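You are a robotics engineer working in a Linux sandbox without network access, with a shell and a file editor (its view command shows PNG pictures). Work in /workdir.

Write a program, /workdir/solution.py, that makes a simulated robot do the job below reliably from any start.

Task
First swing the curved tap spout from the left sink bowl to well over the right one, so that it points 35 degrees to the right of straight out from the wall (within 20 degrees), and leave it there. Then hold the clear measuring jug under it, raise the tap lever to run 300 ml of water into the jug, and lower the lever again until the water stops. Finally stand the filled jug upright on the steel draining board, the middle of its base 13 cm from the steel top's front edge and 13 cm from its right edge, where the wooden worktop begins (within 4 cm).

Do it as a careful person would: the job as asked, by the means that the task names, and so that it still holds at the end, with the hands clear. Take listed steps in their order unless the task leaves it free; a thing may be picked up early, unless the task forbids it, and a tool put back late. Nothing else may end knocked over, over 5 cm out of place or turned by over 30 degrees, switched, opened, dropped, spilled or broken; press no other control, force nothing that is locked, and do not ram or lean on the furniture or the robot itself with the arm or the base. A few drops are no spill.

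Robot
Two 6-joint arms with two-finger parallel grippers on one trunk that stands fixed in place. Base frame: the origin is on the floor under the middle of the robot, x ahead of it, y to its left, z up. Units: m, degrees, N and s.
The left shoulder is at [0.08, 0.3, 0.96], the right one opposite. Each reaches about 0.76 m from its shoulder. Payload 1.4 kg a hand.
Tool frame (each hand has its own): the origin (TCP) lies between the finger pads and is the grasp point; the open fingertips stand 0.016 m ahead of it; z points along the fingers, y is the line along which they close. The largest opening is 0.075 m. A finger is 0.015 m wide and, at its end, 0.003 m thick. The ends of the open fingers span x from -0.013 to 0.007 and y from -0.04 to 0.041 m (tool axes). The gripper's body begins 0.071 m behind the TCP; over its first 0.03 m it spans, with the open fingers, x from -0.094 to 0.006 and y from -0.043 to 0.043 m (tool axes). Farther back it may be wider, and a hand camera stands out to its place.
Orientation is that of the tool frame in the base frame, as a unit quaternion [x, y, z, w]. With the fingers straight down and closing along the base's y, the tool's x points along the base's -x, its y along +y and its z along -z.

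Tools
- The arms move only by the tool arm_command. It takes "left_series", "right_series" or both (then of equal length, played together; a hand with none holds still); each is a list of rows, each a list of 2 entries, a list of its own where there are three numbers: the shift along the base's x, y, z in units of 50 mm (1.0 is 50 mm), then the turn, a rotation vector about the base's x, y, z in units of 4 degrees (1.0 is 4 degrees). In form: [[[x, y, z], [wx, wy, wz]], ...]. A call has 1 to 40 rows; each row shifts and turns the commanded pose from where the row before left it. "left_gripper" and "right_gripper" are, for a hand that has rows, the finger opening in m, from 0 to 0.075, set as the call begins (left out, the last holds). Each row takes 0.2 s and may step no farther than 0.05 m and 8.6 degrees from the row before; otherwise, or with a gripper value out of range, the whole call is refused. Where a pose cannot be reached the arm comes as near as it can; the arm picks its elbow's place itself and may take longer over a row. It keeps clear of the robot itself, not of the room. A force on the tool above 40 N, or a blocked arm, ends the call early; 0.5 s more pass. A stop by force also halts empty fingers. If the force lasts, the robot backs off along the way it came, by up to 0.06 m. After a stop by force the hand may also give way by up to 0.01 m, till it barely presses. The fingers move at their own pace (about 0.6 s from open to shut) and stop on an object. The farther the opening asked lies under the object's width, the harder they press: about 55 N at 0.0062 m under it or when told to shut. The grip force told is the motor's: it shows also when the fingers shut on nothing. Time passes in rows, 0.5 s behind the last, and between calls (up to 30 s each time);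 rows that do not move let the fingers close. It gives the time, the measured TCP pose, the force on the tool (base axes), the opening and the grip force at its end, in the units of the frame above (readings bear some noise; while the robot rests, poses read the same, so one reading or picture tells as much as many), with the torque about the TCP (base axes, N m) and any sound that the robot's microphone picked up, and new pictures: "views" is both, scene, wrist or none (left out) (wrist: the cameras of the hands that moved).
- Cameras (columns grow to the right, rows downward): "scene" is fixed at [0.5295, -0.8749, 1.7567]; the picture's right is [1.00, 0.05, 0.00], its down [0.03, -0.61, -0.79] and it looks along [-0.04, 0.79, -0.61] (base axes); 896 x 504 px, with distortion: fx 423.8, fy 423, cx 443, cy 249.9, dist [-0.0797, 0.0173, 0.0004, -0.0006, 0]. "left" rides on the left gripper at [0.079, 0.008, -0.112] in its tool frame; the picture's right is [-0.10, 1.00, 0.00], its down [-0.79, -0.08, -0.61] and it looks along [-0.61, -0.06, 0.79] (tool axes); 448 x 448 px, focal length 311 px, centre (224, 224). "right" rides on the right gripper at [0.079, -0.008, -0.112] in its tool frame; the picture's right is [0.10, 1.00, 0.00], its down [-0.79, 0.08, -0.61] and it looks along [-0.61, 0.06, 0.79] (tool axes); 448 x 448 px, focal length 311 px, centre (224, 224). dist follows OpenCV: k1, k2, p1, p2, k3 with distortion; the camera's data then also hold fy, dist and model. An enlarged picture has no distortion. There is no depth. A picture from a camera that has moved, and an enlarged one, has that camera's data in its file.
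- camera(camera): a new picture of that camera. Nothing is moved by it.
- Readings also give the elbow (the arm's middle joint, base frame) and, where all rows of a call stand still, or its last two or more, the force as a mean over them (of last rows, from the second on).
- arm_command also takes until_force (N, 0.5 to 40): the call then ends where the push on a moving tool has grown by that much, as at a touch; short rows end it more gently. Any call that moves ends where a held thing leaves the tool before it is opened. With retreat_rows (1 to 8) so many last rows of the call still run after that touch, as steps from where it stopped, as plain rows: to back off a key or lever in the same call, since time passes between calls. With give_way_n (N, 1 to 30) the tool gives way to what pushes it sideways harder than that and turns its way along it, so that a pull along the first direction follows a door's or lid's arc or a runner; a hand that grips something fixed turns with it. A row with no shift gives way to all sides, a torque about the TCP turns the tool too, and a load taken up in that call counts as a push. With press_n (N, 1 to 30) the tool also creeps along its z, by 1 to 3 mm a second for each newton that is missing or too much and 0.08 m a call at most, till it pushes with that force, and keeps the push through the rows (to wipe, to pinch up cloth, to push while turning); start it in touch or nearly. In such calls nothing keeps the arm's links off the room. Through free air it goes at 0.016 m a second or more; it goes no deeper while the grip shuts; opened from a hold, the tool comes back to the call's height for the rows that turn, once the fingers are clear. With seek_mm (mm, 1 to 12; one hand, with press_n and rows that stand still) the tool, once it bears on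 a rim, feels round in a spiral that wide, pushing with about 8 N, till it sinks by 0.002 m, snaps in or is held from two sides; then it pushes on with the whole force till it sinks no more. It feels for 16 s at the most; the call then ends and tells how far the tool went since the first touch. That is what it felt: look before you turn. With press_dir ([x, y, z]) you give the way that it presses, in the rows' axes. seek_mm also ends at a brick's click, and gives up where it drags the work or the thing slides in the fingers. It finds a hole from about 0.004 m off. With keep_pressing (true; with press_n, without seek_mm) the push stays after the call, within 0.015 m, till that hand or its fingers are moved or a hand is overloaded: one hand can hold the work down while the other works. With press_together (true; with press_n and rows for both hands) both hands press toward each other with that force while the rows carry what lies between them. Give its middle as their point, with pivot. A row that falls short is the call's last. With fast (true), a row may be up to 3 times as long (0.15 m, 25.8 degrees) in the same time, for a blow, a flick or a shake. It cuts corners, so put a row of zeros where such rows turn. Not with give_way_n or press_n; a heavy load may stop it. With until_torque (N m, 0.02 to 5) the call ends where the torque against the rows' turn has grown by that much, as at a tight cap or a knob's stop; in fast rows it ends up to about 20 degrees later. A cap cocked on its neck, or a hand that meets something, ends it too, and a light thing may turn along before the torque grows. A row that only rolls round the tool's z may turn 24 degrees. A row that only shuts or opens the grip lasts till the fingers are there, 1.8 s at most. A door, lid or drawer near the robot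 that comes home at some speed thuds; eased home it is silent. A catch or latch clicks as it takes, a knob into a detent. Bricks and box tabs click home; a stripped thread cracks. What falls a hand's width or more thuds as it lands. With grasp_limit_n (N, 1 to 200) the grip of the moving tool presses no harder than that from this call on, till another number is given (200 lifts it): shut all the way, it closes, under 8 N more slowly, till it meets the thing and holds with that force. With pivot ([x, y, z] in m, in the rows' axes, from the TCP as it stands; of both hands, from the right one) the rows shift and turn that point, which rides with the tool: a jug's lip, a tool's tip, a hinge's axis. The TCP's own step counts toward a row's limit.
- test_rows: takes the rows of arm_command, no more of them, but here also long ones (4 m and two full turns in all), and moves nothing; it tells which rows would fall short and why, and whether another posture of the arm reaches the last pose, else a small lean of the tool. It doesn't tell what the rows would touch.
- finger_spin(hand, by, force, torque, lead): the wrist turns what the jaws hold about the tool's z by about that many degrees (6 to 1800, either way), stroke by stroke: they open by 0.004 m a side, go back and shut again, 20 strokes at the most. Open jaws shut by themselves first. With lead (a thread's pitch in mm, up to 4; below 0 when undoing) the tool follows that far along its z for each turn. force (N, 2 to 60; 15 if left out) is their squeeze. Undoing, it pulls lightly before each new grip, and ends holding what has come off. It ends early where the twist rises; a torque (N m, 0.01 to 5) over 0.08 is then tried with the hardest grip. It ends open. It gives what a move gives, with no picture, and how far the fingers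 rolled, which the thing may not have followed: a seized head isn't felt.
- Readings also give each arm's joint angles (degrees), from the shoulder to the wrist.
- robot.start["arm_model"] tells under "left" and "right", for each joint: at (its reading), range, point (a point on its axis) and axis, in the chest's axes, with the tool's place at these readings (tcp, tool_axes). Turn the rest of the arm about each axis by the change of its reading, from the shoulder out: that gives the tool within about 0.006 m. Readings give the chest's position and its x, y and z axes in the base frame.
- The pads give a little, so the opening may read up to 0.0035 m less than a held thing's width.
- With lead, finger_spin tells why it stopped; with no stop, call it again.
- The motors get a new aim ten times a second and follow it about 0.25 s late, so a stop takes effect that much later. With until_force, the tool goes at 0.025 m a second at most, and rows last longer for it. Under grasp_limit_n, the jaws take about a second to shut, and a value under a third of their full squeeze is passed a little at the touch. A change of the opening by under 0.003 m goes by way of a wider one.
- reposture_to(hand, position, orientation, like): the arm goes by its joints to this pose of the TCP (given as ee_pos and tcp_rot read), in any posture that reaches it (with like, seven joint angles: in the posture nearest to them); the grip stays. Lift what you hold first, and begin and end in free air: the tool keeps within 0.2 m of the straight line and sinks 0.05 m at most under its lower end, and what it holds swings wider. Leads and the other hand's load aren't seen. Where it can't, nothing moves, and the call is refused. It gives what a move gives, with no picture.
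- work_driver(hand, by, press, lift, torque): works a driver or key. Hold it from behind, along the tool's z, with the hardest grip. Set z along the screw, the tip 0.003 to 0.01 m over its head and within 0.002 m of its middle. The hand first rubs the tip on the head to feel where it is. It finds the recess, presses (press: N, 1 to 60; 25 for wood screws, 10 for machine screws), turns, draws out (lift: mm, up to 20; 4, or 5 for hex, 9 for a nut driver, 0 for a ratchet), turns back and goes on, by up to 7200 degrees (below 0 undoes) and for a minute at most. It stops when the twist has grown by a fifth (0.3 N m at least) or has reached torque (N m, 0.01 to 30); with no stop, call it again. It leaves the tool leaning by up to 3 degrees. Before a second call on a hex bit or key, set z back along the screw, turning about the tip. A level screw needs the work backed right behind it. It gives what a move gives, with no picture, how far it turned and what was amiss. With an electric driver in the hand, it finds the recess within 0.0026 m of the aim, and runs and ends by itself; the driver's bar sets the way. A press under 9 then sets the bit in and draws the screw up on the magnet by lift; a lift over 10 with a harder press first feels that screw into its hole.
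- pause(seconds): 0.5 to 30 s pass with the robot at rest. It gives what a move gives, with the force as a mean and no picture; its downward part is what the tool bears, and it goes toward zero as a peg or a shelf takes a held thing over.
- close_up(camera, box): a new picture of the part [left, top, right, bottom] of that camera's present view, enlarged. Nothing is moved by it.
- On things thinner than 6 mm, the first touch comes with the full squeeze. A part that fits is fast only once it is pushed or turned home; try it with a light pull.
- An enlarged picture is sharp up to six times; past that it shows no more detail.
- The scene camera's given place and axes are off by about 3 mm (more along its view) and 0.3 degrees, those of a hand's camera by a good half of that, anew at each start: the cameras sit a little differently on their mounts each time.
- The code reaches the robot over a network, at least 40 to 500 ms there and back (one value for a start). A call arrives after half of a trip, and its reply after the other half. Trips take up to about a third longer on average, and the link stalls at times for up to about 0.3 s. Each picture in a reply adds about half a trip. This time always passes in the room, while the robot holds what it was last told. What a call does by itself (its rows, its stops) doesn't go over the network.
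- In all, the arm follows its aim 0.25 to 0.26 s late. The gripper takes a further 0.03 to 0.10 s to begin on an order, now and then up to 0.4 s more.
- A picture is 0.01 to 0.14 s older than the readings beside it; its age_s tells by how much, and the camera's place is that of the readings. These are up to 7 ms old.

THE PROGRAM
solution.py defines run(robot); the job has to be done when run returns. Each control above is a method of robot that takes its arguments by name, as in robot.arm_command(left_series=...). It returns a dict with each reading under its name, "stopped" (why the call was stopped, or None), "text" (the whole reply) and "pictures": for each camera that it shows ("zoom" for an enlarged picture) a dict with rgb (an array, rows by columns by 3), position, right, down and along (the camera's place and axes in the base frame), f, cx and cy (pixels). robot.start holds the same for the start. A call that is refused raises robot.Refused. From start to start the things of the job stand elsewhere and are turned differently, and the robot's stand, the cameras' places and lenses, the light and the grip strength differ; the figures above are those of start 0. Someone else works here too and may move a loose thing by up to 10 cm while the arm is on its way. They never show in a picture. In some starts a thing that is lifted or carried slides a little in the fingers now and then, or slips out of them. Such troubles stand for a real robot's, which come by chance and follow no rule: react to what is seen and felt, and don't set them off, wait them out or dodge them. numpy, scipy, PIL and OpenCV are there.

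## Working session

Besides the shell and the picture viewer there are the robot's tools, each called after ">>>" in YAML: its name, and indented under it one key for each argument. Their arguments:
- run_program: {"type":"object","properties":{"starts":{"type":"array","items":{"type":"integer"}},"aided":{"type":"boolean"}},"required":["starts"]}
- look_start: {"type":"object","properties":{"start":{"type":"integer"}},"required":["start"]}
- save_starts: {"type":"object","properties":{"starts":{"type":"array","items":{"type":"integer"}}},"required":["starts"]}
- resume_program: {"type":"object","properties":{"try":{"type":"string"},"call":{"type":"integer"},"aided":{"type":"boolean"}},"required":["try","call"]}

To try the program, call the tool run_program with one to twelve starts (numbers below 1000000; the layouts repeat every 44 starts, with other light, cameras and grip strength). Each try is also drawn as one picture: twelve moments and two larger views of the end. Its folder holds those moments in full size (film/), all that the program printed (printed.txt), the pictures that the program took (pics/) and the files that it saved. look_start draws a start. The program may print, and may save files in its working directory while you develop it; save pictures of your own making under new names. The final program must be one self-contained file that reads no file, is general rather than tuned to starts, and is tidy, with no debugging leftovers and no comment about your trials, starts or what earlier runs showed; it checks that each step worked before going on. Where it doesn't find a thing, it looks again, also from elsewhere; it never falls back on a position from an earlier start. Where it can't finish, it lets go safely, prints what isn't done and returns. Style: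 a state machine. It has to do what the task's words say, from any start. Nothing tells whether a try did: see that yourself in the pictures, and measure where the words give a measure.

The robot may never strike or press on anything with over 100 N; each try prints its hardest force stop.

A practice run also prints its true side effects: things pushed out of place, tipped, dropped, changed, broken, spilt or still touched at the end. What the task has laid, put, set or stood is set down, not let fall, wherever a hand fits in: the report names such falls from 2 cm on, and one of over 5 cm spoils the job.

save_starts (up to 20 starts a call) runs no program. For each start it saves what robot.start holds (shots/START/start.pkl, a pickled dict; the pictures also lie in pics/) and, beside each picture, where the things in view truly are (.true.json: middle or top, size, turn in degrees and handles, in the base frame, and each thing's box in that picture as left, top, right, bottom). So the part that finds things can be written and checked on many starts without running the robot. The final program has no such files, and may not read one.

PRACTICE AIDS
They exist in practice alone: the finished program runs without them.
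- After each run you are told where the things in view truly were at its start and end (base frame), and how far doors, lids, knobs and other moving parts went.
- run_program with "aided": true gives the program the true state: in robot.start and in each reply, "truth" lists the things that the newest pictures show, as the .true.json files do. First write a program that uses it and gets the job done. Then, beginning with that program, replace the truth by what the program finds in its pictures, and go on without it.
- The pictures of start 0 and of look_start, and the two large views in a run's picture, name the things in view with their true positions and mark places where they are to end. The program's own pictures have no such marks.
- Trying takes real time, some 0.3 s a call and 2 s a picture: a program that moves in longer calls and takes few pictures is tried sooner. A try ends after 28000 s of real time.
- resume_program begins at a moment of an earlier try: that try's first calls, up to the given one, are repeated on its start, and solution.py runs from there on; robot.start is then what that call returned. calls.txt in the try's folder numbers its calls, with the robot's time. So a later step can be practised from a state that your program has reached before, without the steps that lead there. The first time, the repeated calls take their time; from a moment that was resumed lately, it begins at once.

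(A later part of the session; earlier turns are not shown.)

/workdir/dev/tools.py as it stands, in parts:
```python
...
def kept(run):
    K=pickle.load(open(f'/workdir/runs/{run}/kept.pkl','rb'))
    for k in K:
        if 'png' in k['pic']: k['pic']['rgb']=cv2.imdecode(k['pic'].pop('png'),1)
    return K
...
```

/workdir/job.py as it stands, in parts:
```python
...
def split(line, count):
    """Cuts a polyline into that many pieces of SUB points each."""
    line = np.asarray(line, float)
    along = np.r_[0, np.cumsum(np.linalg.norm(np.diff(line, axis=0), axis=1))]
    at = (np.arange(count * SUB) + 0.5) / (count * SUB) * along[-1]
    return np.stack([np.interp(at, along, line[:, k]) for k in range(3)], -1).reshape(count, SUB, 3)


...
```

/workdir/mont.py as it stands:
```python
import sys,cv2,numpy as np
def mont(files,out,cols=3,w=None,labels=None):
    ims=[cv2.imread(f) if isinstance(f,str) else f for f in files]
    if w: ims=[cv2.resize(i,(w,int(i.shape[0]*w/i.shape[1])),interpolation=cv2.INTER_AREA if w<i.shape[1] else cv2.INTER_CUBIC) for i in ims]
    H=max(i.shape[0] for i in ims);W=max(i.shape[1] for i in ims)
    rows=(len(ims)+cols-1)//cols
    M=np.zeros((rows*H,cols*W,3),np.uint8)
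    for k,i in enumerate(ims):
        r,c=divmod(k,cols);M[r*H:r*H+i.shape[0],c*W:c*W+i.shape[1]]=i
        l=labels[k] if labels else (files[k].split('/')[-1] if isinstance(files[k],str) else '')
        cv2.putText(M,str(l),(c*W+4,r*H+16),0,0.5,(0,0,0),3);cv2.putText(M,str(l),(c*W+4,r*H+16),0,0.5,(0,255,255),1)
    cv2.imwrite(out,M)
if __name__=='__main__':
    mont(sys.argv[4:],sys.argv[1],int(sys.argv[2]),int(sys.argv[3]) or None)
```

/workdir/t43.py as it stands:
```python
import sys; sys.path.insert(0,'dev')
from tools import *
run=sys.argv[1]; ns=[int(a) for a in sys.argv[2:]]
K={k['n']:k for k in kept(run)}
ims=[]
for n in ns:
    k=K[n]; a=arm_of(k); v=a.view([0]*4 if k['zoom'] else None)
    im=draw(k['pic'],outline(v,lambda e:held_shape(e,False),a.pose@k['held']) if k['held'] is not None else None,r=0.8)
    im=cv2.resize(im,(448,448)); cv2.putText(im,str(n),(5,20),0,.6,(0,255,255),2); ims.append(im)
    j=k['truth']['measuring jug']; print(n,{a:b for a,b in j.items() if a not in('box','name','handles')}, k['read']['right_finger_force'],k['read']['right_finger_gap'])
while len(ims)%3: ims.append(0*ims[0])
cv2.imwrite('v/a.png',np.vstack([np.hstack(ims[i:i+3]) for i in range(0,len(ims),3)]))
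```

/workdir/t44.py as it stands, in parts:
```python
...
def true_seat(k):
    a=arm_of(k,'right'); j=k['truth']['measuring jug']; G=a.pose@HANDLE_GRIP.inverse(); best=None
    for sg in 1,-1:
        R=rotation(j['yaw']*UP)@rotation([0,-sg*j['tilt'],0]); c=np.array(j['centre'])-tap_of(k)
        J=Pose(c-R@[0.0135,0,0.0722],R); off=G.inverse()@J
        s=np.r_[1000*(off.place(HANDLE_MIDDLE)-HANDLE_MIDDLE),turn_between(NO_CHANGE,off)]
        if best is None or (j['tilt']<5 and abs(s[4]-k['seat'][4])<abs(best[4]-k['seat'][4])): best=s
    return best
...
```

```bash
cd /workdir && cat t44.py | head -20; python3 - <<'EOF'
import sys; sys.path.insert(0,'dev')
from tools import *
from t44 import true_seat
for k in kept('044_start49'):
    if k['held'] is not None and k['cam']=='right' and not k['zoom'] and 70<k['n']<180: print(k['n'],k['tag'].split('/')[0],(true_seat(k)*[1e3,1e3,1e3,1,1,1]).round(0),(k['seat']*[1e3,1e3,1e3,1,1,1]).round(0),k['read']['right_finger_gap'])
EOF
python3 t43.py 044_start49 107 111 116 132 171 176 | cut -c1-100
```

```text
# true seat of the held jug over time (tilt assumed away from handle)
import sys; sys.path.insert(0,'dev')
from tools import *
def true_seat(k):
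    a=arm_of(k,'right'); j=k['truth']['measuring jug']; G=a.pose@HANDLE_GRIP.inverse(); best=None
    for sg in 1,-1:
        R=rotation(j['yaw']*UP)@rotation([0,-sg*j['tilt'],0]); c=np.array(j['centre'])-tap_of(k)
        J=Pose(c-R@[0.0135,0,0.0722],R); off=G.inverse()@J
        s=np.r_[1000*(off.place(HANDLE_MIDDLE)-HANDLE_MIDDLE),turn_between(NO_CHANGE,off)]
        if best is None or (j['tilt']<5 and abs(s[4]-k['seat'][4])<abs(best[4]-k['seat'][4])): best=s
    return best
if __name__=='__main__':
  for run in sys.argv[1:]:
    print(run)
    for k in kept(run):
        if k['held'] is not None and k['cam']=='right' and not k['zoom'] and 'measuring jug' in k['truth']:
            print(k['n'],k['tag'][:22].ljust(22),'true',true_seat(k).round(),'had',(k['seat']*[1e3,1e3,1e3,1,1,1]).round(),k['read']['right_finger_gap'],k['truth']['measuring jug']['tilt'])
73 fill [-6336.  -571. -1345.    -1.    -0.     0.] [-7.  1. -2.  0.  1.  0.] 0.0188
77 fill [-9130.    38. -1356.    -1.   -16.     0.] [-7.  1. -1.  0.  0. -0.] 0.019
79 fill [-10033.     12.    318.     -1.    -17.      0.] [ -9.   1.  -2.   1. -15.   0.] 0.019
85 leave_lever [-9791.  1135.  -983.    -1.   -16.     0.] [ -9.   1.  -2.   1. -15.   0.] 0.0191
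87 leave_lever [-9875.  1095.  -570.    -1.   -16.     0.] [-11.   0.   2.   0. -16.  -0.] 0.0191
89 hold_under_spout [-10072.    770.   -990.     -1.    -16.      0.] [-11.   0.   2.   0. -16.  -0.] 0.0191
90 stand_jug [-9780.   842.   174.    -1.   -16.     0.] [-12.   0.   2.   0. -16.  -0.] 0.0191
92 stand_jug [-8015.  -102.  3237.     0.   -17.     1.] [-12.   0.   2.   0. -16.  -0.] 0.0191
107 take_jug [-5295.  -812.  -450.     0.     0.     0.] [-4.  0. -1.  0.  0.  0.] 0.0185
110 take_jug [ -4092.   -384. -19795.      0.    -11.     -2.] [-4.  1. -3.  0.  1. -0.] 0.0202
113 take_jug [ -4004.   -400. -20041.      0.    -11.     -2.] [-2. -0. -4. -1. -0. -2.] 0.0202
115 hold_under_spout [ -4004.   -400. -20041.      0.    -11.     -2.] [-1.  1. -6.  0.  1. -2.] 0.0202
117 hold_under_spout [ -7049.   2555. -20147.     -0.    -12.     -2.] [-2. -0. -5. -0.  1. -2.] 0.0202
121 hold_under_spout [ -6248.  -1136. -18523.     -0.    -11.     -2.] [-2. -0. -5. -0.  1. -2.] 0.0202
132 fill [ -5788.    394. -18091.     -1.    -11.     -2.] [-2. -0. -5. -0.  1. -2.] 0.0202
134 fill [ -5683.    350. -18008.     -1.    -11.     -2.] [-2. -0. -5. -0.  1. -2.] 0.0202
137 fill [ -5427.   1106. -18737.     -1.    -11.     -2.] [-2. -0. -5. -0.  1. -2.] 0.0202
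139 fill [ -5679.    934. -18387.     -1.    -11.     -2.] [-2. -0. -5. -0.  1. -2.] 0.0202
147 leave_lever [ -5561.    871. -18557.     -1.    -10.     -2.] [-1. -1. -5. -1.  1. -3.] 0.0202
149 leave_lever [ -5524.    690. -19072.     -1.    -10.     -2.] [-1. -1. -5. -1.  1. -3.] 0.0202
151 hold_under_spout [ -5467.    692. -18777.     -1.    -10.     -2.] [-1. -1. -5. -1.  1. -3.] 0.0202
161 fill [ -5817.   1877. -16806.     -1.    -11.     -2.] [-1. -1. -5. -1.  1. -3.] 0.0202
163 fill [ -5834.   1884. -16790.     -1.    -11.     -2.] [-1. -1. -5. -1.  1. -3.] 0.0202
169 leave_lever [ -6066.   1751. -17052.     -1.    -11.     -2.] [ -1.  -0. -16.  -0.  -5.  -3.] 0.0202
171 leave_lever [ -6023.   1701. -17218.     -1.    -11.     -2.] [ -1.   0. -17.  -0.  -6.  -3.] 0.0202
173 hold_under_spout [ -6177.   1695. -18003.     -1.    -11.     -2.] [ -2.   1. -17.  -0.  -6.  -3.] 0.0202
174 stand_jug [ -5904.   2008. -17962.     -1.    -11.     -1.] [ -4.   0. -17.   1.  -9.  -3.] 0.0202
176 stand_jug [ -5241.  -1057. -14972.      1.    -10.     -1.] [ -2.  -0. -12.   0.  -8.  -3.] 0.0202
107 {'centre': [0.428, -0.463, 0.97], 'size': [0.173, 0.12, 0.145], 'yaw': 134.0, 'tilt': 0, 'foot_t
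111 {'centre': [0.429, -0.466, 0.986], 'size': [0.173, 0.12, 0.145], 'yaw': 132.0, 'tilt': 19, 'footTraceback (most recent call last):
  File "/workdir/t43.py", line 7, in <module>
    k=K[n]; a=arm_of(k); v=a.view([0]*4 if k['zoom'] else None)
      ~^^^
KeyError: 116
```

```bash
cd /workdir && python3 t43.py 044_start49 107 110 115 132 171 176 | cut -c1-20
```

```text
107 {'centre': [0.42
110 {'centre': [0.42
115 {'centre': [0.42
132 {'centre': [0.64
171 {'centre': [0.64
176 {'centre': [0.44
```

View /workdir/v/a.png

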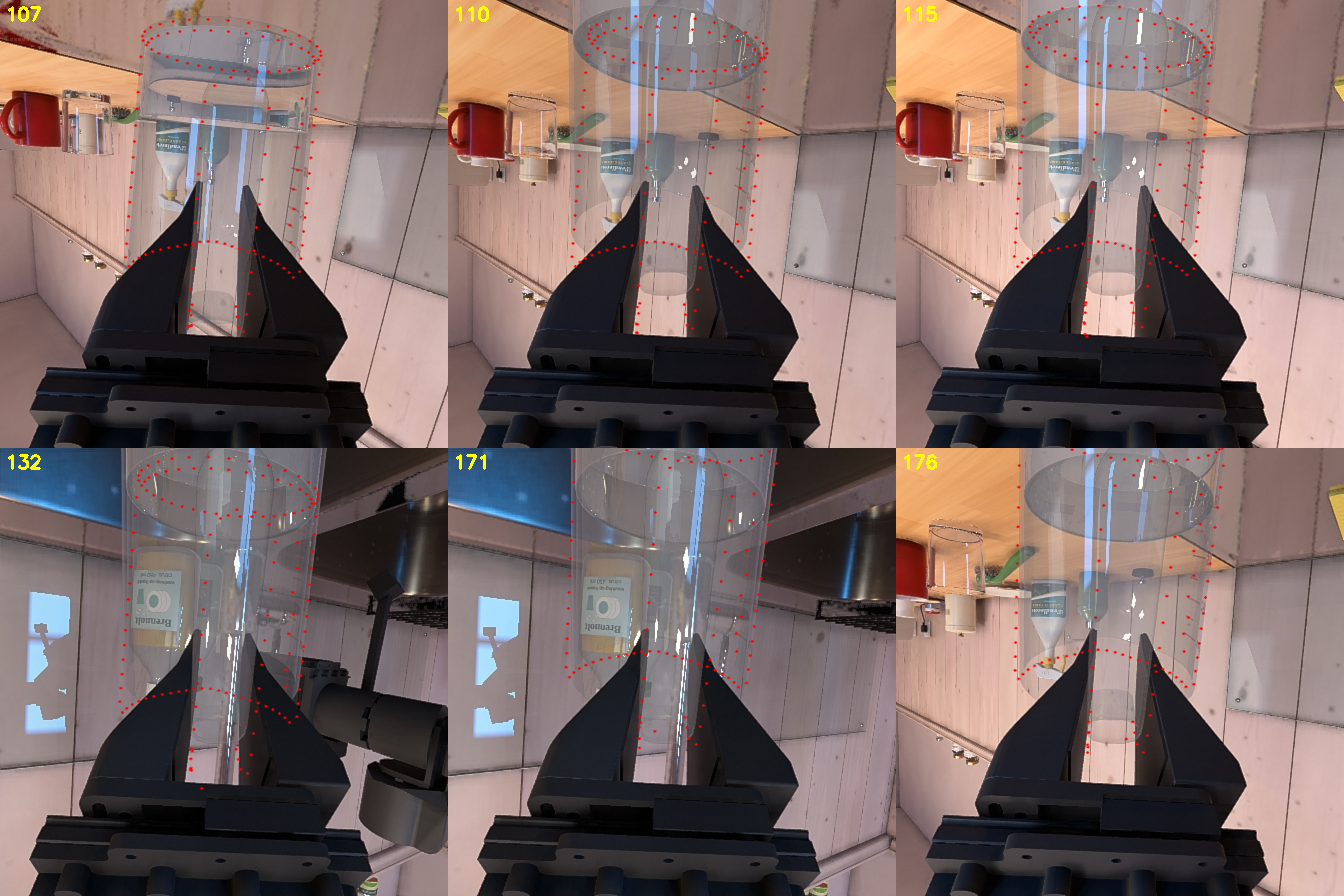

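```bash
cd /workdir && wc -l src/*.py && cat src/40_job.py
```

```text
   68 src/10_geometry.py
  248 src/20_arm.py
  421 src/30_vision.py
  573 src/40_job.py
 1310 total


# ---------------------------------------------------------------- the job

GOAL = np.array([STEEL_FRONT + 0.13, STEEL_RIGHT + 0.13, BOARD_Z])
BOARD = (-0.48, -0.06), (-0.74, -0.34)
SPOUT_ANGLE = 35.0
VOLUME = 300.0
JUG_WEIGHT = 1.8
HANDLE_GRIP = hand_pose([0.0645, 0.0, 0.081], 180, 22)
OVER_HANDLE = hand_pose([0.12, 0.0, 0.165], 180, 48)
LEVER_GRIP = LEVER_PIVOT + 0.056 * UP
CARRY_HEIGHT = 0.034
STREAM_ROOM = 0.048
LEVER_PLAY, LEVER_FLOW = 4.8, 0.68  # degrees that the soft wrist loses; ml a row for each degree beyond them
LEVER_SHUT = [-6, -6, -3]  # presses it lightly to its stop
SINK_SEEN, KITCHEN_SEEN, SPOUT_SEEN, JUG_SEEN, SEAT_SEEN = 0.12, 0.16, 0.12, 0.11, 0.1
MOST_VISITS = 10


class Job:
    """A state machine: each state does one step, checks it and returns the state that follows."""

    def __init__(self, robot):
        self.link = Link(robot)
        self.visits = Counter()
        self.spout = self.jug = None  # as last seen
        self.seat = None  # how the jug sits in the fingers, while they are shut on its handle
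        self.on_lever = None  # the pose of the hand, while it is shut on the lever
        self.volume = 0.0  # ml, as last seen in the jug
        self.dosed = self.dosed_then = 0.0  # ml that the lever's strokes should have given: by now, and by that time
        self.misses = 0
        self.stopped_arm = None
        self.tap_shut = True
        self.at_tap = self.jug_stood = self.giving_up = False

    def run(self):
        state = self.locate_sink
        while state:
            try:
                self.visits[state] += 1
                if self.visits[state] > MOST_VISITS:
                    raise Trouble(f"{state.__name__.replace('_', ' ')} was tried too often")
                state = state()
            except Stopped as stop:
                self.stopped_arm, state = stop.arm, self.recover
            except Trouble as trouble:
                print(f"Can't go on: {trouble}.")
                state = None if self.giving_up else self.give_up
        steps = {"swinging the spout over the right bowl": self.spout_swung,
                 f"running {VOLUME:.0f} ml into the jug (it holds {self.volume:.0f} ml)": abs(self.volume - VOLUME) < 25,
                 "shutting the tap": self.tap_shut,
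                 "standing the jug at its place on the board": self.jug_stood}
        undone = [step for step, done in steps.items() if not done]
        print(f"Not done: {'; '.join(undone)}." if undone else f"Done: the jug holds {self.volume:.0f} ml.")

    def note(self, *words):
        pass

    @property
    def spout_swung(self):
        return self.spout is not None and abs(self.spout - SPOUT_ANGLE) < 9

    @property
    def filled(self):
        return self.volume > VOLUME - 18

    @property
    def level_known(self):
        return self.dosed == self.dosed_then

    @property
    def gain(self):
        """How much water has run for each ml dosed."""
        return (self.volume + 30) / (self.dosed_then + 30)

    @property
    def likely_volume(self):
        return self.volume + self.gain * (self.dosed - self.dosed_then)

    @property
    def weight(self):
        return JUG_WEIGHT + 0.00981 * self.likely_volume

    @property
    def least_lean(self):
        """How far the held jug has to lean away from the hand, so that the soft wrist can lift it without stalling."""
        return np.clip(16 * (self.weight - 4.1), -10, 20) - min(self.seat[4], 0)

    @property
    def holding(self):
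        return self.seat is not None and 0.012 < self.jug_arm.gap < 0.026

    @property
    def has_lever(self):
        return 0.005 < self.tap_arm.gap < 0.014

    @property
    def well_held(self):
        """Whether the jug has slid so little in the fingers that the hand's camera still sees its base."""
        return self.holding and self.seat[2] + 0.002 * self.seat[4] > -0.022

    @property
    def in_bowl(self):
        return self.stream_offset() < 0.18

    @property
    def held(self):
        """The jug's pose in the tool frame."""
        return HANDLE_GRIP.inverse() @ nudge(self.seat, HANDLE_MIDDLE)

    # ---- looking

    def look(self, arm, first=False):
        """A picture of the hand's camera. The kitchen in it tells the arm where its hand truly is."""
        view, hand, clear = arm.view(), arm.pose, not (arm is self.jug_arm and self.holding)
        kitchen, quality = find_kitchen(view, hand.p, *((0.015, 3.5, 3) if first else (0.005, 0.8, 0)))
        if quality < KITCHEN_SEEN + 0.05 and clear and not first:
            wide, wide_quality = find_kitchen(view, hand.p, 0.015, 3.5, 3)
            if wide_quality > quality + 0.03:
                kitchen, quality = wide, wide_quality
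        view.placed = quality > KITCHEN_SEEN
        if view.placed:
            arm.learn(kitchen.inverse() @ hand, clear)
            view.camera = arm.pose @ hand.inverse() @ view.camera
        self.note("look", arm.side, round(quality, 2), (1000 * (arm.pose.p - hand.p)).round(), turn_between(hand, arm.pose).round(1), *([arm.offsets[3:].round(1)] if first else []))
        return view

    def scene_view(self, points):
        picture = self.link.call("close_up", camera="scene", box=self.scene.box(points))["pictures"]["zoom"]
        return View(picture, self.to_sink)

    def see_jug(self, reach):
        """Looks for the standing jug where it was last seen and within reach of there. Tells how far it has moved."""
        whole, (x, y, _) = self.look(self.jug_arm), self.jug.p
        beaker = find_beaker(whole, (x - reach, x + reach), (y - reach, y + reach), self.likely_volume)
        view = self.jug_arm.view(whole.box(beaker.place(JUG_BOUNDS)))
        jug, quality = find_jug(view, beaker, self.jug, self.likely_volume)
        self.note("see jug", round(quality, 2), jug.p.round(3), round(azimuth_of(jug.R[:, 0])))
        if quality < JUG_SEEN:
            return np.inf
        moved = np.linalg.norm(jug.place(HANDLE_MIDDLE) - self.jug.place(HANDLE_MIDDLE))
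        self.jug = upright([*jug.place(0.07 * UP)[:2], BOARD_Z], azimuth_of(jug.R[:, 0]))
        return moved

    def see_seat(self, view):
        """Measures anew how the jug sits in the fingers."""
        seat, quality = fit_seat(view, self.jug_arm.pose @ HANDLE_GRIP.inverse(), self.seat, self.dosed > 0)
        self.note("seat", round(quality, 2), (seat * [1000, 1000, 1000, 1, 1, 1]).round(1))
        if quality > SEAT_SEEN:
            self.seat = seat
        return quality > SEAT_SEEN

    def see_held_jug(self):
        return self.see_seat(self.look(self.jug_arm))

    def see_water(self):
        """Measures the water in the held jug, once it has come to rest. Tells whether it was seen."""
        arm, (least, most) = self.jug_arm, self.volume + np.array([0.6, 1.4]) * (self.dosed - self.dosed_then)
        for least, margin, clear_enough in (least, 30, 0.32), (self.volume, 100, 0.4):
            self.link.call("pause", seconds=1.5)
            whole = arm.view()
            if not (self.see_seat(whole) and self.well_held):
                continue
            view = arm.view(whole.box((arm.pose @ self.held).place(np.r_[ring(0.06, -0.004), ring(0.06, 0.07)])))
            self.see_seat(view)
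            volume, clearness = find_volume(view, arm.pose @ self.held, max(least - margin, 30), most + margin)
            self.note("water", volume, round(clearness, 2), "expected", round(self.likely_volume))
            if clearness > clear_enough:
                self.volume, self.dosed_then = volume, self.dosed
                return True
        return False

    # ---- planning

    def rest_pose(self, arm, azimuth=0.0, dip=35.0):
        return hand_pose(arm.mount + 0.33 * heading(azimuth) + 0.2 * UP, azimuth, dip)

    def out_of_sight_pose(self, rank):
        """A resting pose of the jug's arm that leaves the scene camera a clear view of the board."""
        arm, board = self.jug_arm, np.array([np.mean(BOARD[0]), np.mean(BOARD[1]), 1.0])
        sight = board + np.outer(np.linspace(0, 1, 30), self.scene.camera.p - board)
        poses = [self.rest_pose(arm, azimuth) for azimuth in (40, 0, -35, -70)]
        poses.sort(key=lambda pose: -min(np.linalg.norm(sight - pose.place([0, 0, z]), axis=1).min() for z in (0, -0.2)))
        return poses[rank % 2]

    def outlet(self, angle, z):
        return z * UP - SPOUT_REACH * heading(angle)

    def handle_ease(self, jug):
        arm, grip = self.jug_arm, jug @ HANDLE_GRIP
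        off_worktop = grip.place(-TCP_FROM_WRIST)[1] - (STEEL_RIGHT - 0.09)
        return min(arm.ease(grip), arm.ease(jug @ OVER_HANDLE), 400 * off_worktop, 70 - abs(arm.joints(grip)[4]))

    def over_rim(self, pinch):
        return pinch.shifted(0.06 * UP - 0.05 * heading(azimuth_of(pinch.R[:, 2])))

    def plan_turn(self, jug):
        """A pinch on the rim, and where to stand the jug with it so that its handle faces the arm, or more nearly so."""
        arm, places = self.jug_arm, []
        for x, y, off in itertools.product((-0.33, -0.27, -0.21), (-0.45, -0.53), range(-110, 111, 10)):
            spot = np.array([x, y, BOARD_Z])
            place = upright(spot, arm.bearing(spot) + 180 + off)
            ease = self.handle_ease(place)
            places.append((min(ease, 20) if ease > 12 else -abs(off) / 4, place))
        places.sort(key=lambda entry: -entry[0])
        best, best_score = None, -np.inf
        for dip, side, at in itertools.product((50, 40, 32), (1, -1), [*range(50, 141, 15), *range(-50, -141, -15)]):
            pinch = hand_pose(0.057 * heading(at) + 0.132 * UP, at + 90 * side, dip)

            def room(where):
                return min(arm.ease(where @ pinch), arm.ease(self.over_rim(where @ pinch)))

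            if room(jug) < 4:
                continue
            for merit, place in places:
                turn = azimuth_of((place @ pinch).R[:, 2]) - azimuth_of((jug @ pinch).R[:, 2])
                score = merit + 0.3 * dip - 0.03 * abs(turn) - 15 * np.linalg.norm(place.p - jug.p)
                if score > best_score and room(place) >= 4:
                    best, best_score = (pinch, place, turn), score
        if best is None:
            raise Trouble("the jug stands out of reach")
        return best

    def lifted(self, spot, azimuth):
        """The jug as it is carried over that spot, with its handle toward the azimuth."""
        jug = upright([*spot[:2], BOARD_Z + CARRY_HEIGHT], azimuth)
        return jug.turned(-max(self.least_lean, 0) * jug.R[:, 1], jug.place(-JUG_RADIUS * AHEAD))

    def over_bowl(self):
        spot = self.outlet(self.spout, 0.0)
        bearing = self.jug_arm.bearing(spot)
        return self.lifted(spot - 0.135 * heading(bearing), bearing + 180).shifted(0.003 * self.weight * UP)

    def under_spout(self):
        """The jug under the spout's mouth. Where the arm is short, the jug is held lower, leaning back and off centre."""
        arm, spot = self.jug_arm, self.outlet(self.spout, 0.915) - 0.006 * LEFT
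        bearing = arm.bearing(spot)
        for short in np.arange(0, 0.041, 0.002):
            jug = upright(spot - short * heading(bearing) - min(short, 0.025) * UP, bearing + 180)
            lean = max(min(500 * (0.016 - short), 0), self.least_lean)
            jug = jug.turned(lean * heading(bearing + 90), jug.p + JUG_HEIGHT * UP)
            if arm.ease(jug @ self.held.inverse()) > 1:
                break
        return jug

    def stream_offset(self):
        """How far from the middle of the jug's mouth the water would fall."""
        mouth = (self.jug_arm.pose @ self.held).place(JUG_HEIGHT * UP)
        return np.hypot(*(mouth - self.outlet(self.spout, 0.0))[:2])

    def at_lever(self, back=0.0, up=0.0):
        """The fingers round the lever. Where the arm is short, they point up a little and take it nearer their tips."""
        arm, bearing = self.tap_arm, self.tap_arm.bearing(LEVER_GRIP)
        for part in np.linspace(0, 1, 11):
            grip = hand_pose(LEVER_GRIP, bearing, 2 - 12 * min(1.4 * part, 1))
            grip = grip.shifted((0.005 - 0.013 * part) * grip.R[:, 2])
            if arm.ease(grip) > 1:
                break
        return grip.shifted(-back * heading(bearing) + up * UP)

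    # ---- states: getting ready

    def locate_sink(self):
        picture = self.link.call("camera", camera="scene")["pictures"]["scene"]
        sink, quality = find_sink(View(picture, NO_CHANGE))
        self.note("sink", round(quality, 2), sink.p.round(3))
        if quality < SINK_SEEN:
            return self.locate_sink
        self.to_sink = sink.inverse()
        self.scene = View(picture, self.to_sink)
        middle = np.array([-0.2, -0.2, BOARD_Z])
        self.tap_arm, self.jug_arm = (Arm(self.link, side, sink.place(middle) - middle) for side in ("left", "right"))
        return self.place_hands

    def place_hands(self):
        """Raises each hand to face the tap and finds out where it truly is."""
        for arm in self.tap_arm, self.jug_arm:
            if arm.pose.p[2] < 1.0:
                arm.glide(arm.pose.shifted((1.02 - arm.pose.p[2]) * UP))
            for more, dip in (0, 35), (-12, 27), (12, 42), (0, 20):
                arm.swing(self.rest_pose(arm, 0.6 * arm.bearing(0 * UP) + more, dip), grip=WIDE_OPEN)
                if self.look(arm, first=True).placed:
                    break
            else:
                raise Trouble(f"the {arm.side} camera doesn't show the kitchen")
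        if self.tap_arm.shortfall(self.at_lever()) > 0.025:
            raise Trouble("the lever is far out of the free hand's reach")
        return self.check_spout

    # ---- states: the spout

    def check_spout(self):
        arm, retries = self.tap_arm, self.visits[self.check_spout] - self.visits[self.swing_spout] - 1
        bearing = arm.bearing(0 * UP) + (0, 8, -8)[retries % 3]
        arm.swing(hand_pose(1.15 * UP - 0.31 * heading(bearing), bearing, -5))
        view = self.look(arm)
        angle, quality = find_spout(view)
        self.note("spout", round(angle, 1), round(quality, 2))
        if quality < SPOUT_SEEN or not view.placed:
            return self.check_spout
        self.spout = angle
        return self.seek_jug if self.spout_swung else self.swing_spout

    def swing_spout(self):
        """Puts the open fingers astride the spout's mouth and pushes it round."""
        arm, way = self.tap_arm, np.sign(SPOUT_ANGLE - self.spout)

        def astride(angle, pushing=0.0, back=0.0):
            outlet = self.outlet(angle, 1.176)
            bearing = arm.bearing(outlet)
            pose = hand_pose(outlet, bearing + np.clip(angle - bearing, -10, 20), -10)
            return pose.shifted(pose.R @ [0, -0.026 * way * pushing, 0.01 - back])

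        first, last = self.spout, SPOUT_ANGLE + 2.5 * way
        arm.glide(astride(first, back=0.09))
        self.look(arm)
        arm.glide(astride(first))
        arm.glide(astride(first, 1))
        arm.move(lambda t: astride(first + t * (last - first), 1), 0.015)
        arm.glide(astride(SPOUT_ANGLE))
        arm.glide(astride(SPOUT_ANGLE, back=0.1))
        return self.check_spout

    # ---- states: getting hold of the jug

    def seek_jug(self):
        """Looks over the whole board with the scene camera; if that fails twice, part by part with the hand's."""
        if self.misses < 2:
            self.jug_arm.swing(self.out_of_sight_pose(self.misses), grip=WIDE_OPEN)
            view = self.scene_view(np.r_[grid(*BOARD, BOARD_Z), grid(*BOARD, BOARD_Z + JUG_HEIGHT)])
            self.jug = find_beaker(view, *BOARD, self.likely_volume)
            self.note("scene jug", self.jug.p.round(3))
        elif self.misses < 6:
            self.jug = upright(grid(*(np.interp([0.25, 0.75], [0, 1], ends) for ends in BOARD), BOARD_Z)[self.misses - 2], 0)
        else:
            raise Trouble("the jug isn't to be seen on the board")
        return self.inspect_jug

    def inspect_jug(self):
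        """Looks at the jug from close by, where it was last seen, and decides what to do with it."""
        arm, spot = self.jug_arm, self.jug.p
        bearing, distance = arm.bearing(spot), np.hypot(*(spot - arm.mount)[:2])
        above = (arm.mount + max(distance - 0.16, 0.22) * heading(bearing)) * [1, 1, 0] + 1.13 * UP
        arm.swing(hand_pose(above, bearing, 55), grip=WIDE_OPEN)
        if self.see_jug(0.12) == np.inf:
            self.misses += 1
            return self.seek_jug
        self.misses = 0
        if np.linalg.norm(self.jug.p - spot) > 0.04:
            return self.inspect_jug
        self.jug_stood = self.filled and np.linalg.norm(self.jug.p - GOAL) < 0.025
        if self.jug_stood or self.giving_up:
            return self.clear_hands
        return self.take_jug if self.handle_ease(self.jug) > 6 else self.turn_jug

    def turn_jug(self):
        """Pinches the rim and turns the jug so that its handle can be reached."""
        arm = self.jug_arm
        pinch, place, turn = self.plan_turn(self.jug)
        self.note("turn", round(turn), place.p, round(azimuth_of(place.R[:, 0])), "dip", round(np.degrees(np.arcsin(-pinch.R[2, 2]))))
        turn_from = azimuth_of(self.jug.R[:, 0])
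        arm.swing(self.over_rim(self.jug @ pinch), grip=0.055)
        if self.see_jug(0.05) > 0.025:
            return self.inspect_jug
        jug, azimuth = self.jug, azimuth_of(self.jug.R[:, 0])
        turn += wrap(turn_from - azimuth)

        def lifted(t):
            return upright(jug.p + t * (place.p - jug.p) + 0.018 * UP, azimuth + t * turn) @ pinch

        arm.glide((jug @ pinch).shifted(0.04 * UP))
        arm.glide(jug @ pinch, 0.015)
        arm.settle(jug @ pinch)
        arm.set_grip(0.0)
        if 0.002 < arm.gap < 0.01:
            arm.load = self.weight, pinch.inverse().place(0.07 * UP)
            arm.glide(lifted(0), 0.01)
            arm.move(lifted, 0.025)
            arm.load = None
            arm.glide(place @ pinch, 0.008)
            self.jug = place
        arm.set_grip(0.045)
        arm.glide(arm.pose.shifted(0.08 * UP), 0.015)
        return self.inspect_jug

    def take_jug(self):
        """Takes the handle deep between the fingers, so that their tips brace the jug's wall, and lifts it."""
        arm = self.jug_arm
        arm.swing(self.jug @ OVER_HANDLE, grip=WIDE_OPEN)
        if self.see_jug(0.05) > 0.015:
            return self.inspect_jug
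        arm.glide(self.jug @ HANDLE_GRIP, 0.018)
        arm.settle(self.jug @ HANDLE_GRIP)
        arm.set_grip(0.0)
        off = HANDLE_GRIP @ arm.pose.inverse() @ self.jug
        self.seat = np.array([-0.0045, 0.0, off.place(HANDLE_MIDDLE)[2] - HANDLE_MIDDLE[2], 0.0, turn_between(NO_CHANGE, off)[1], 0.0])
        if not (self.holding and self.see_held_jug()):
            return self.let_go
        jug = arm.pose @ self.held
        self.carry(self.lifted(jug.p, azimuth_of(jug.R[:, 0])), 0.01, 0.01)
        if not self.level_known:
            self.see_water()
        return self.stand_jug if self.filled else self.hold_under_spout

    def carry(self, jug, step=0.02, within=None, via=None):
        """Takes the held jug to that pose and checks that it is still in the fingers."""
        arm, grip = self.jug_arm, self.held.inverse()
        arm.load = self.weight, self.held.place(0.05 * UP)
        if via:
            arm.sweep(via @ grip, jug @ grip, step)
        else:
            arm.glide(jug @ grip, step)
        if within:
            arm.settle(jug @ grip, within)
        if not self.holding:
            raise Stopped(arm)

    def let_go(self):
        """Opens the hand and draws it back from the handle."""
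        arm = self.jug_arm
        jug = arm.pose @ self.held
        self.jug = upright([*jug.p[:2], BOARD_Z], azimuth_of(jug.R[:, 0]))
        arm.load = self.seat = None
        arm.set_grip(WIDE_OPEN)
        arm.glide(self.jug @ OVER_HANDLE, 0.018)
        return self.inspect_jug

    # ---- states: filling

    def hold_under_spout(self):
        """Takes the jug over the bowl and on under the spout. If it has slid, it is stood down to be taken anew."""
        for tries in range(5):
            self.see_held_jug()
            if not self.well_held:
                return self.stand_jug
            miss = np.linalg.norm((self.jug_arm.pose @ self.held).p - self.under_spout().p)
            self.note("under", (1000 * miss).round(), self.stream_offset())
            if (miss < 0.005 + 0.002 * tries or self.dosed) and self.stream_offset() < STREAM_ROOM - 0.005:
                return self.grip_lever
            if self.in_bowl:
                self.carry(self.under_spout(), 0.012, 0.004)
            else:
                self.carry(self.over_bowl())
        raise Trouble("the jug can't be held under the spout")

    def grip_lever(self):
        """Shuts the fingers on the lever, but not with their very tips: it could slip out with the water running."""
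        arm = self.tap_arm
        if not self.at_tap:
            arm.swing(self.at_lever(0.24, 0.08), grip=0.05)
            self.at_tap = True
            for back, up in (0.16, 0.04), (0.07, 0.01):
                arm.glide(self.at_lever(back, up))
                self.look(arm)
        arm.glide(self.at_lever(), 0.012)
        self.look(arm)
        arm.settle(self.at_lever())
        self.note("pin", (1000 * arm.pose.inverse().place(LEVER_GRIP)).round(1))
        if arm.pose.inverse().place(LEVER_GRIP)[2] > FINGERTIPS - 0.004:
            raise Trouble("the fingertips don't get round the lever")
        arm.set_grip(0.0)
        if not self.has_lever:
            return self.leave_lever
        self.on_lever = arm.aim
        return self.fill if self.tap_shut else self.leave_lever

    def lever_rows(self, *angles):
        """The hand's roll about the lever's pivot now and after each row, and the water (ml) that a row gives there."""
        rolls = [-turn_between(self.on_lever, self.tap_arm.aim) @ AHEAD]
        for angle in angles:
            rolls += [*np.linspace(rolls[-1], angle, int(abs(angle - rolls[-1]) / 7.2) + 2)[1:]]
        return rolls, LEVER_FLOW * np.maximum(np.array(rolls) - LEVER_PLAY, 0)

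    def turn_lever(self, *angles):
        """Rolls the hand, and the lever with it, through the angles in one call, and counts the water that this gives."""
        arm, (rolls, flows), began = self.tap_arm, self.lever_rows(*angles), self.link.readings["t"]
        self.dosed, self.tap_shut = self.dosed + flows[1:].sum(), False
        arm.follow([arm.order_for(self.on_lever.turned(-roll * AHEAD, LEVER_PIVOT)) for roll in rolls[1:]])
        self.tap_shut = rolls[-1] < 0 and self.has_lever
        self.dosed += flows[0] * ((self.link.readings["t"] - began) / ROW_TIME - len(rolls[1:]))

    def fill(self):
        """Reads the level and runs the water in a burst that falls a little short of what is missing."""
        if not self.level_known:
            self.see_water()
        missing = VOLUME - self.likely_volume
        if missing < 7 or self.giving_up or not self.well_held or self.stream_offset() > STREAM_ROOM:
            return self.leave_lever
        if self.dosed > 2.5 * VOLUME:
            raise Trouble("the water in the jug doesn't rise as it should")
        if self.dosed == 0:
            self.turn_lever(22, 22)
            self.turn_lever(*LEVER_SHUT)
        else:
            dose = min(130, max(0.8 * missing, missing - 5)) / self.gain
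            bursts = [[16 if dose > 30 else 12] * rows + LEVER_SHUT for rows in range(2, 25)]
            self.turn_lever(*min(bursts, key=lambda burst: abs(self.lever_rows(*burst)[1].sum() - dose)))
        self.note("dosed", round(self.dosed), round(self.gain, 2))
        self.jug_arm.load = self.weight, self.held.place(0.05 * UP)
        return self.fill if self.tap_shut else self.leave_lever

    def leave_lever(self):
        """Lets go of the shut lever and checks that the water has stopped."""
        arm = self.tap_arm
        if self.on_lever and self.has_lever:
            self.turn_lever(*LEVER_SHUT)
        self.on_lever = None
        arm.set_grip(0.05)
        if not self.tap_shut:
            return self.grip_lever
        arm.glide(self.at_lever(0.07, 0.01), 0.012)
        arm.glide(self.at_lever(0.24, 0.08))
        self.at_tap = False
        if not self.holding:
            return self.let_go
        before, was_known = self.volume, self.level_known
        if self.dosed and self.see_water() and was_known:
            self.tap_shut = self.volume < before + 12
        if not self.tap_shut:
            return self.grip_lever
        arm.swing(self.rest_pose(arm, 10))
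        return self.stand_jug if self.filled or self.giving_up else self.hold_under_spout

    # ---- states: standing the jug

    def stand_jug(self):
        """Carries the jug out from under the spout and over to its place, and lowers it until the board bears it."""
        arm = self.jug_arm
        azimuth = max((arm.bearing(GOAL) + 180 + off for off in (-22, -28, 22, 28)),
                      key=lambda azimuth: min(self.handle_ease(upright(GOAL, azimuth)), 15))
        self.see_held_jug()
        self.carry(self.lifted(GOAL, azimuth), via=self.over_bowl() if self.in_bowl else None)
        self.see_held_jug()
        self.carry(self.lifted(GOAL, azimuth).shifted(-0.014 * UP), 0.01, 0.008)
        arm.load = None
        arm.glide(upright(GOAL - 0.002 * UP, azimuth) @ self.held.inverse(), 0.005)
        return self.let_go

    def clear_hands(self):
        self.jug_arm.swing(self.rest_pose(self.jug_arm, 10))
        return None

    # ---- states: when something has gone wrong

    def recover(self):
        """After a move that ended early: gets the hand clear and picks the job up again."""
        arm = self.stopped_arm
        if self.at_tap:
            return self.leave_lever
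        if arm is self.tap_arm and self.seat is None:
            arm.glide(arm.pose.shifted(-0.08 * arm.pose.R[:, 2]), 0.012)
            return self.check_spout
        if self.holding:
            return self.stand_jug if self.filled or self.giving_up else self.hold_under_spout
        if self.seat is not None:
            return self.let_go
        arm.load = None
        arm.set_grip(0.045)
        arm.glide(arm.pose.shifted(max(1.11 - arm.pose.p[2], 0.02) * UP), 0.012)
        return self.seek_jug if self.spout_swung else self.place_hands

    def give_up(self):
        """Shuts the tap and stands the jug down, if the hands have them."""
        self.giving_up = True
        self.visits.clear()
        if self.at_tap:
            return self.leave_lever
        return self.stand_jug if self.holding else None


def run(robot):
    Job(robot).run()
```

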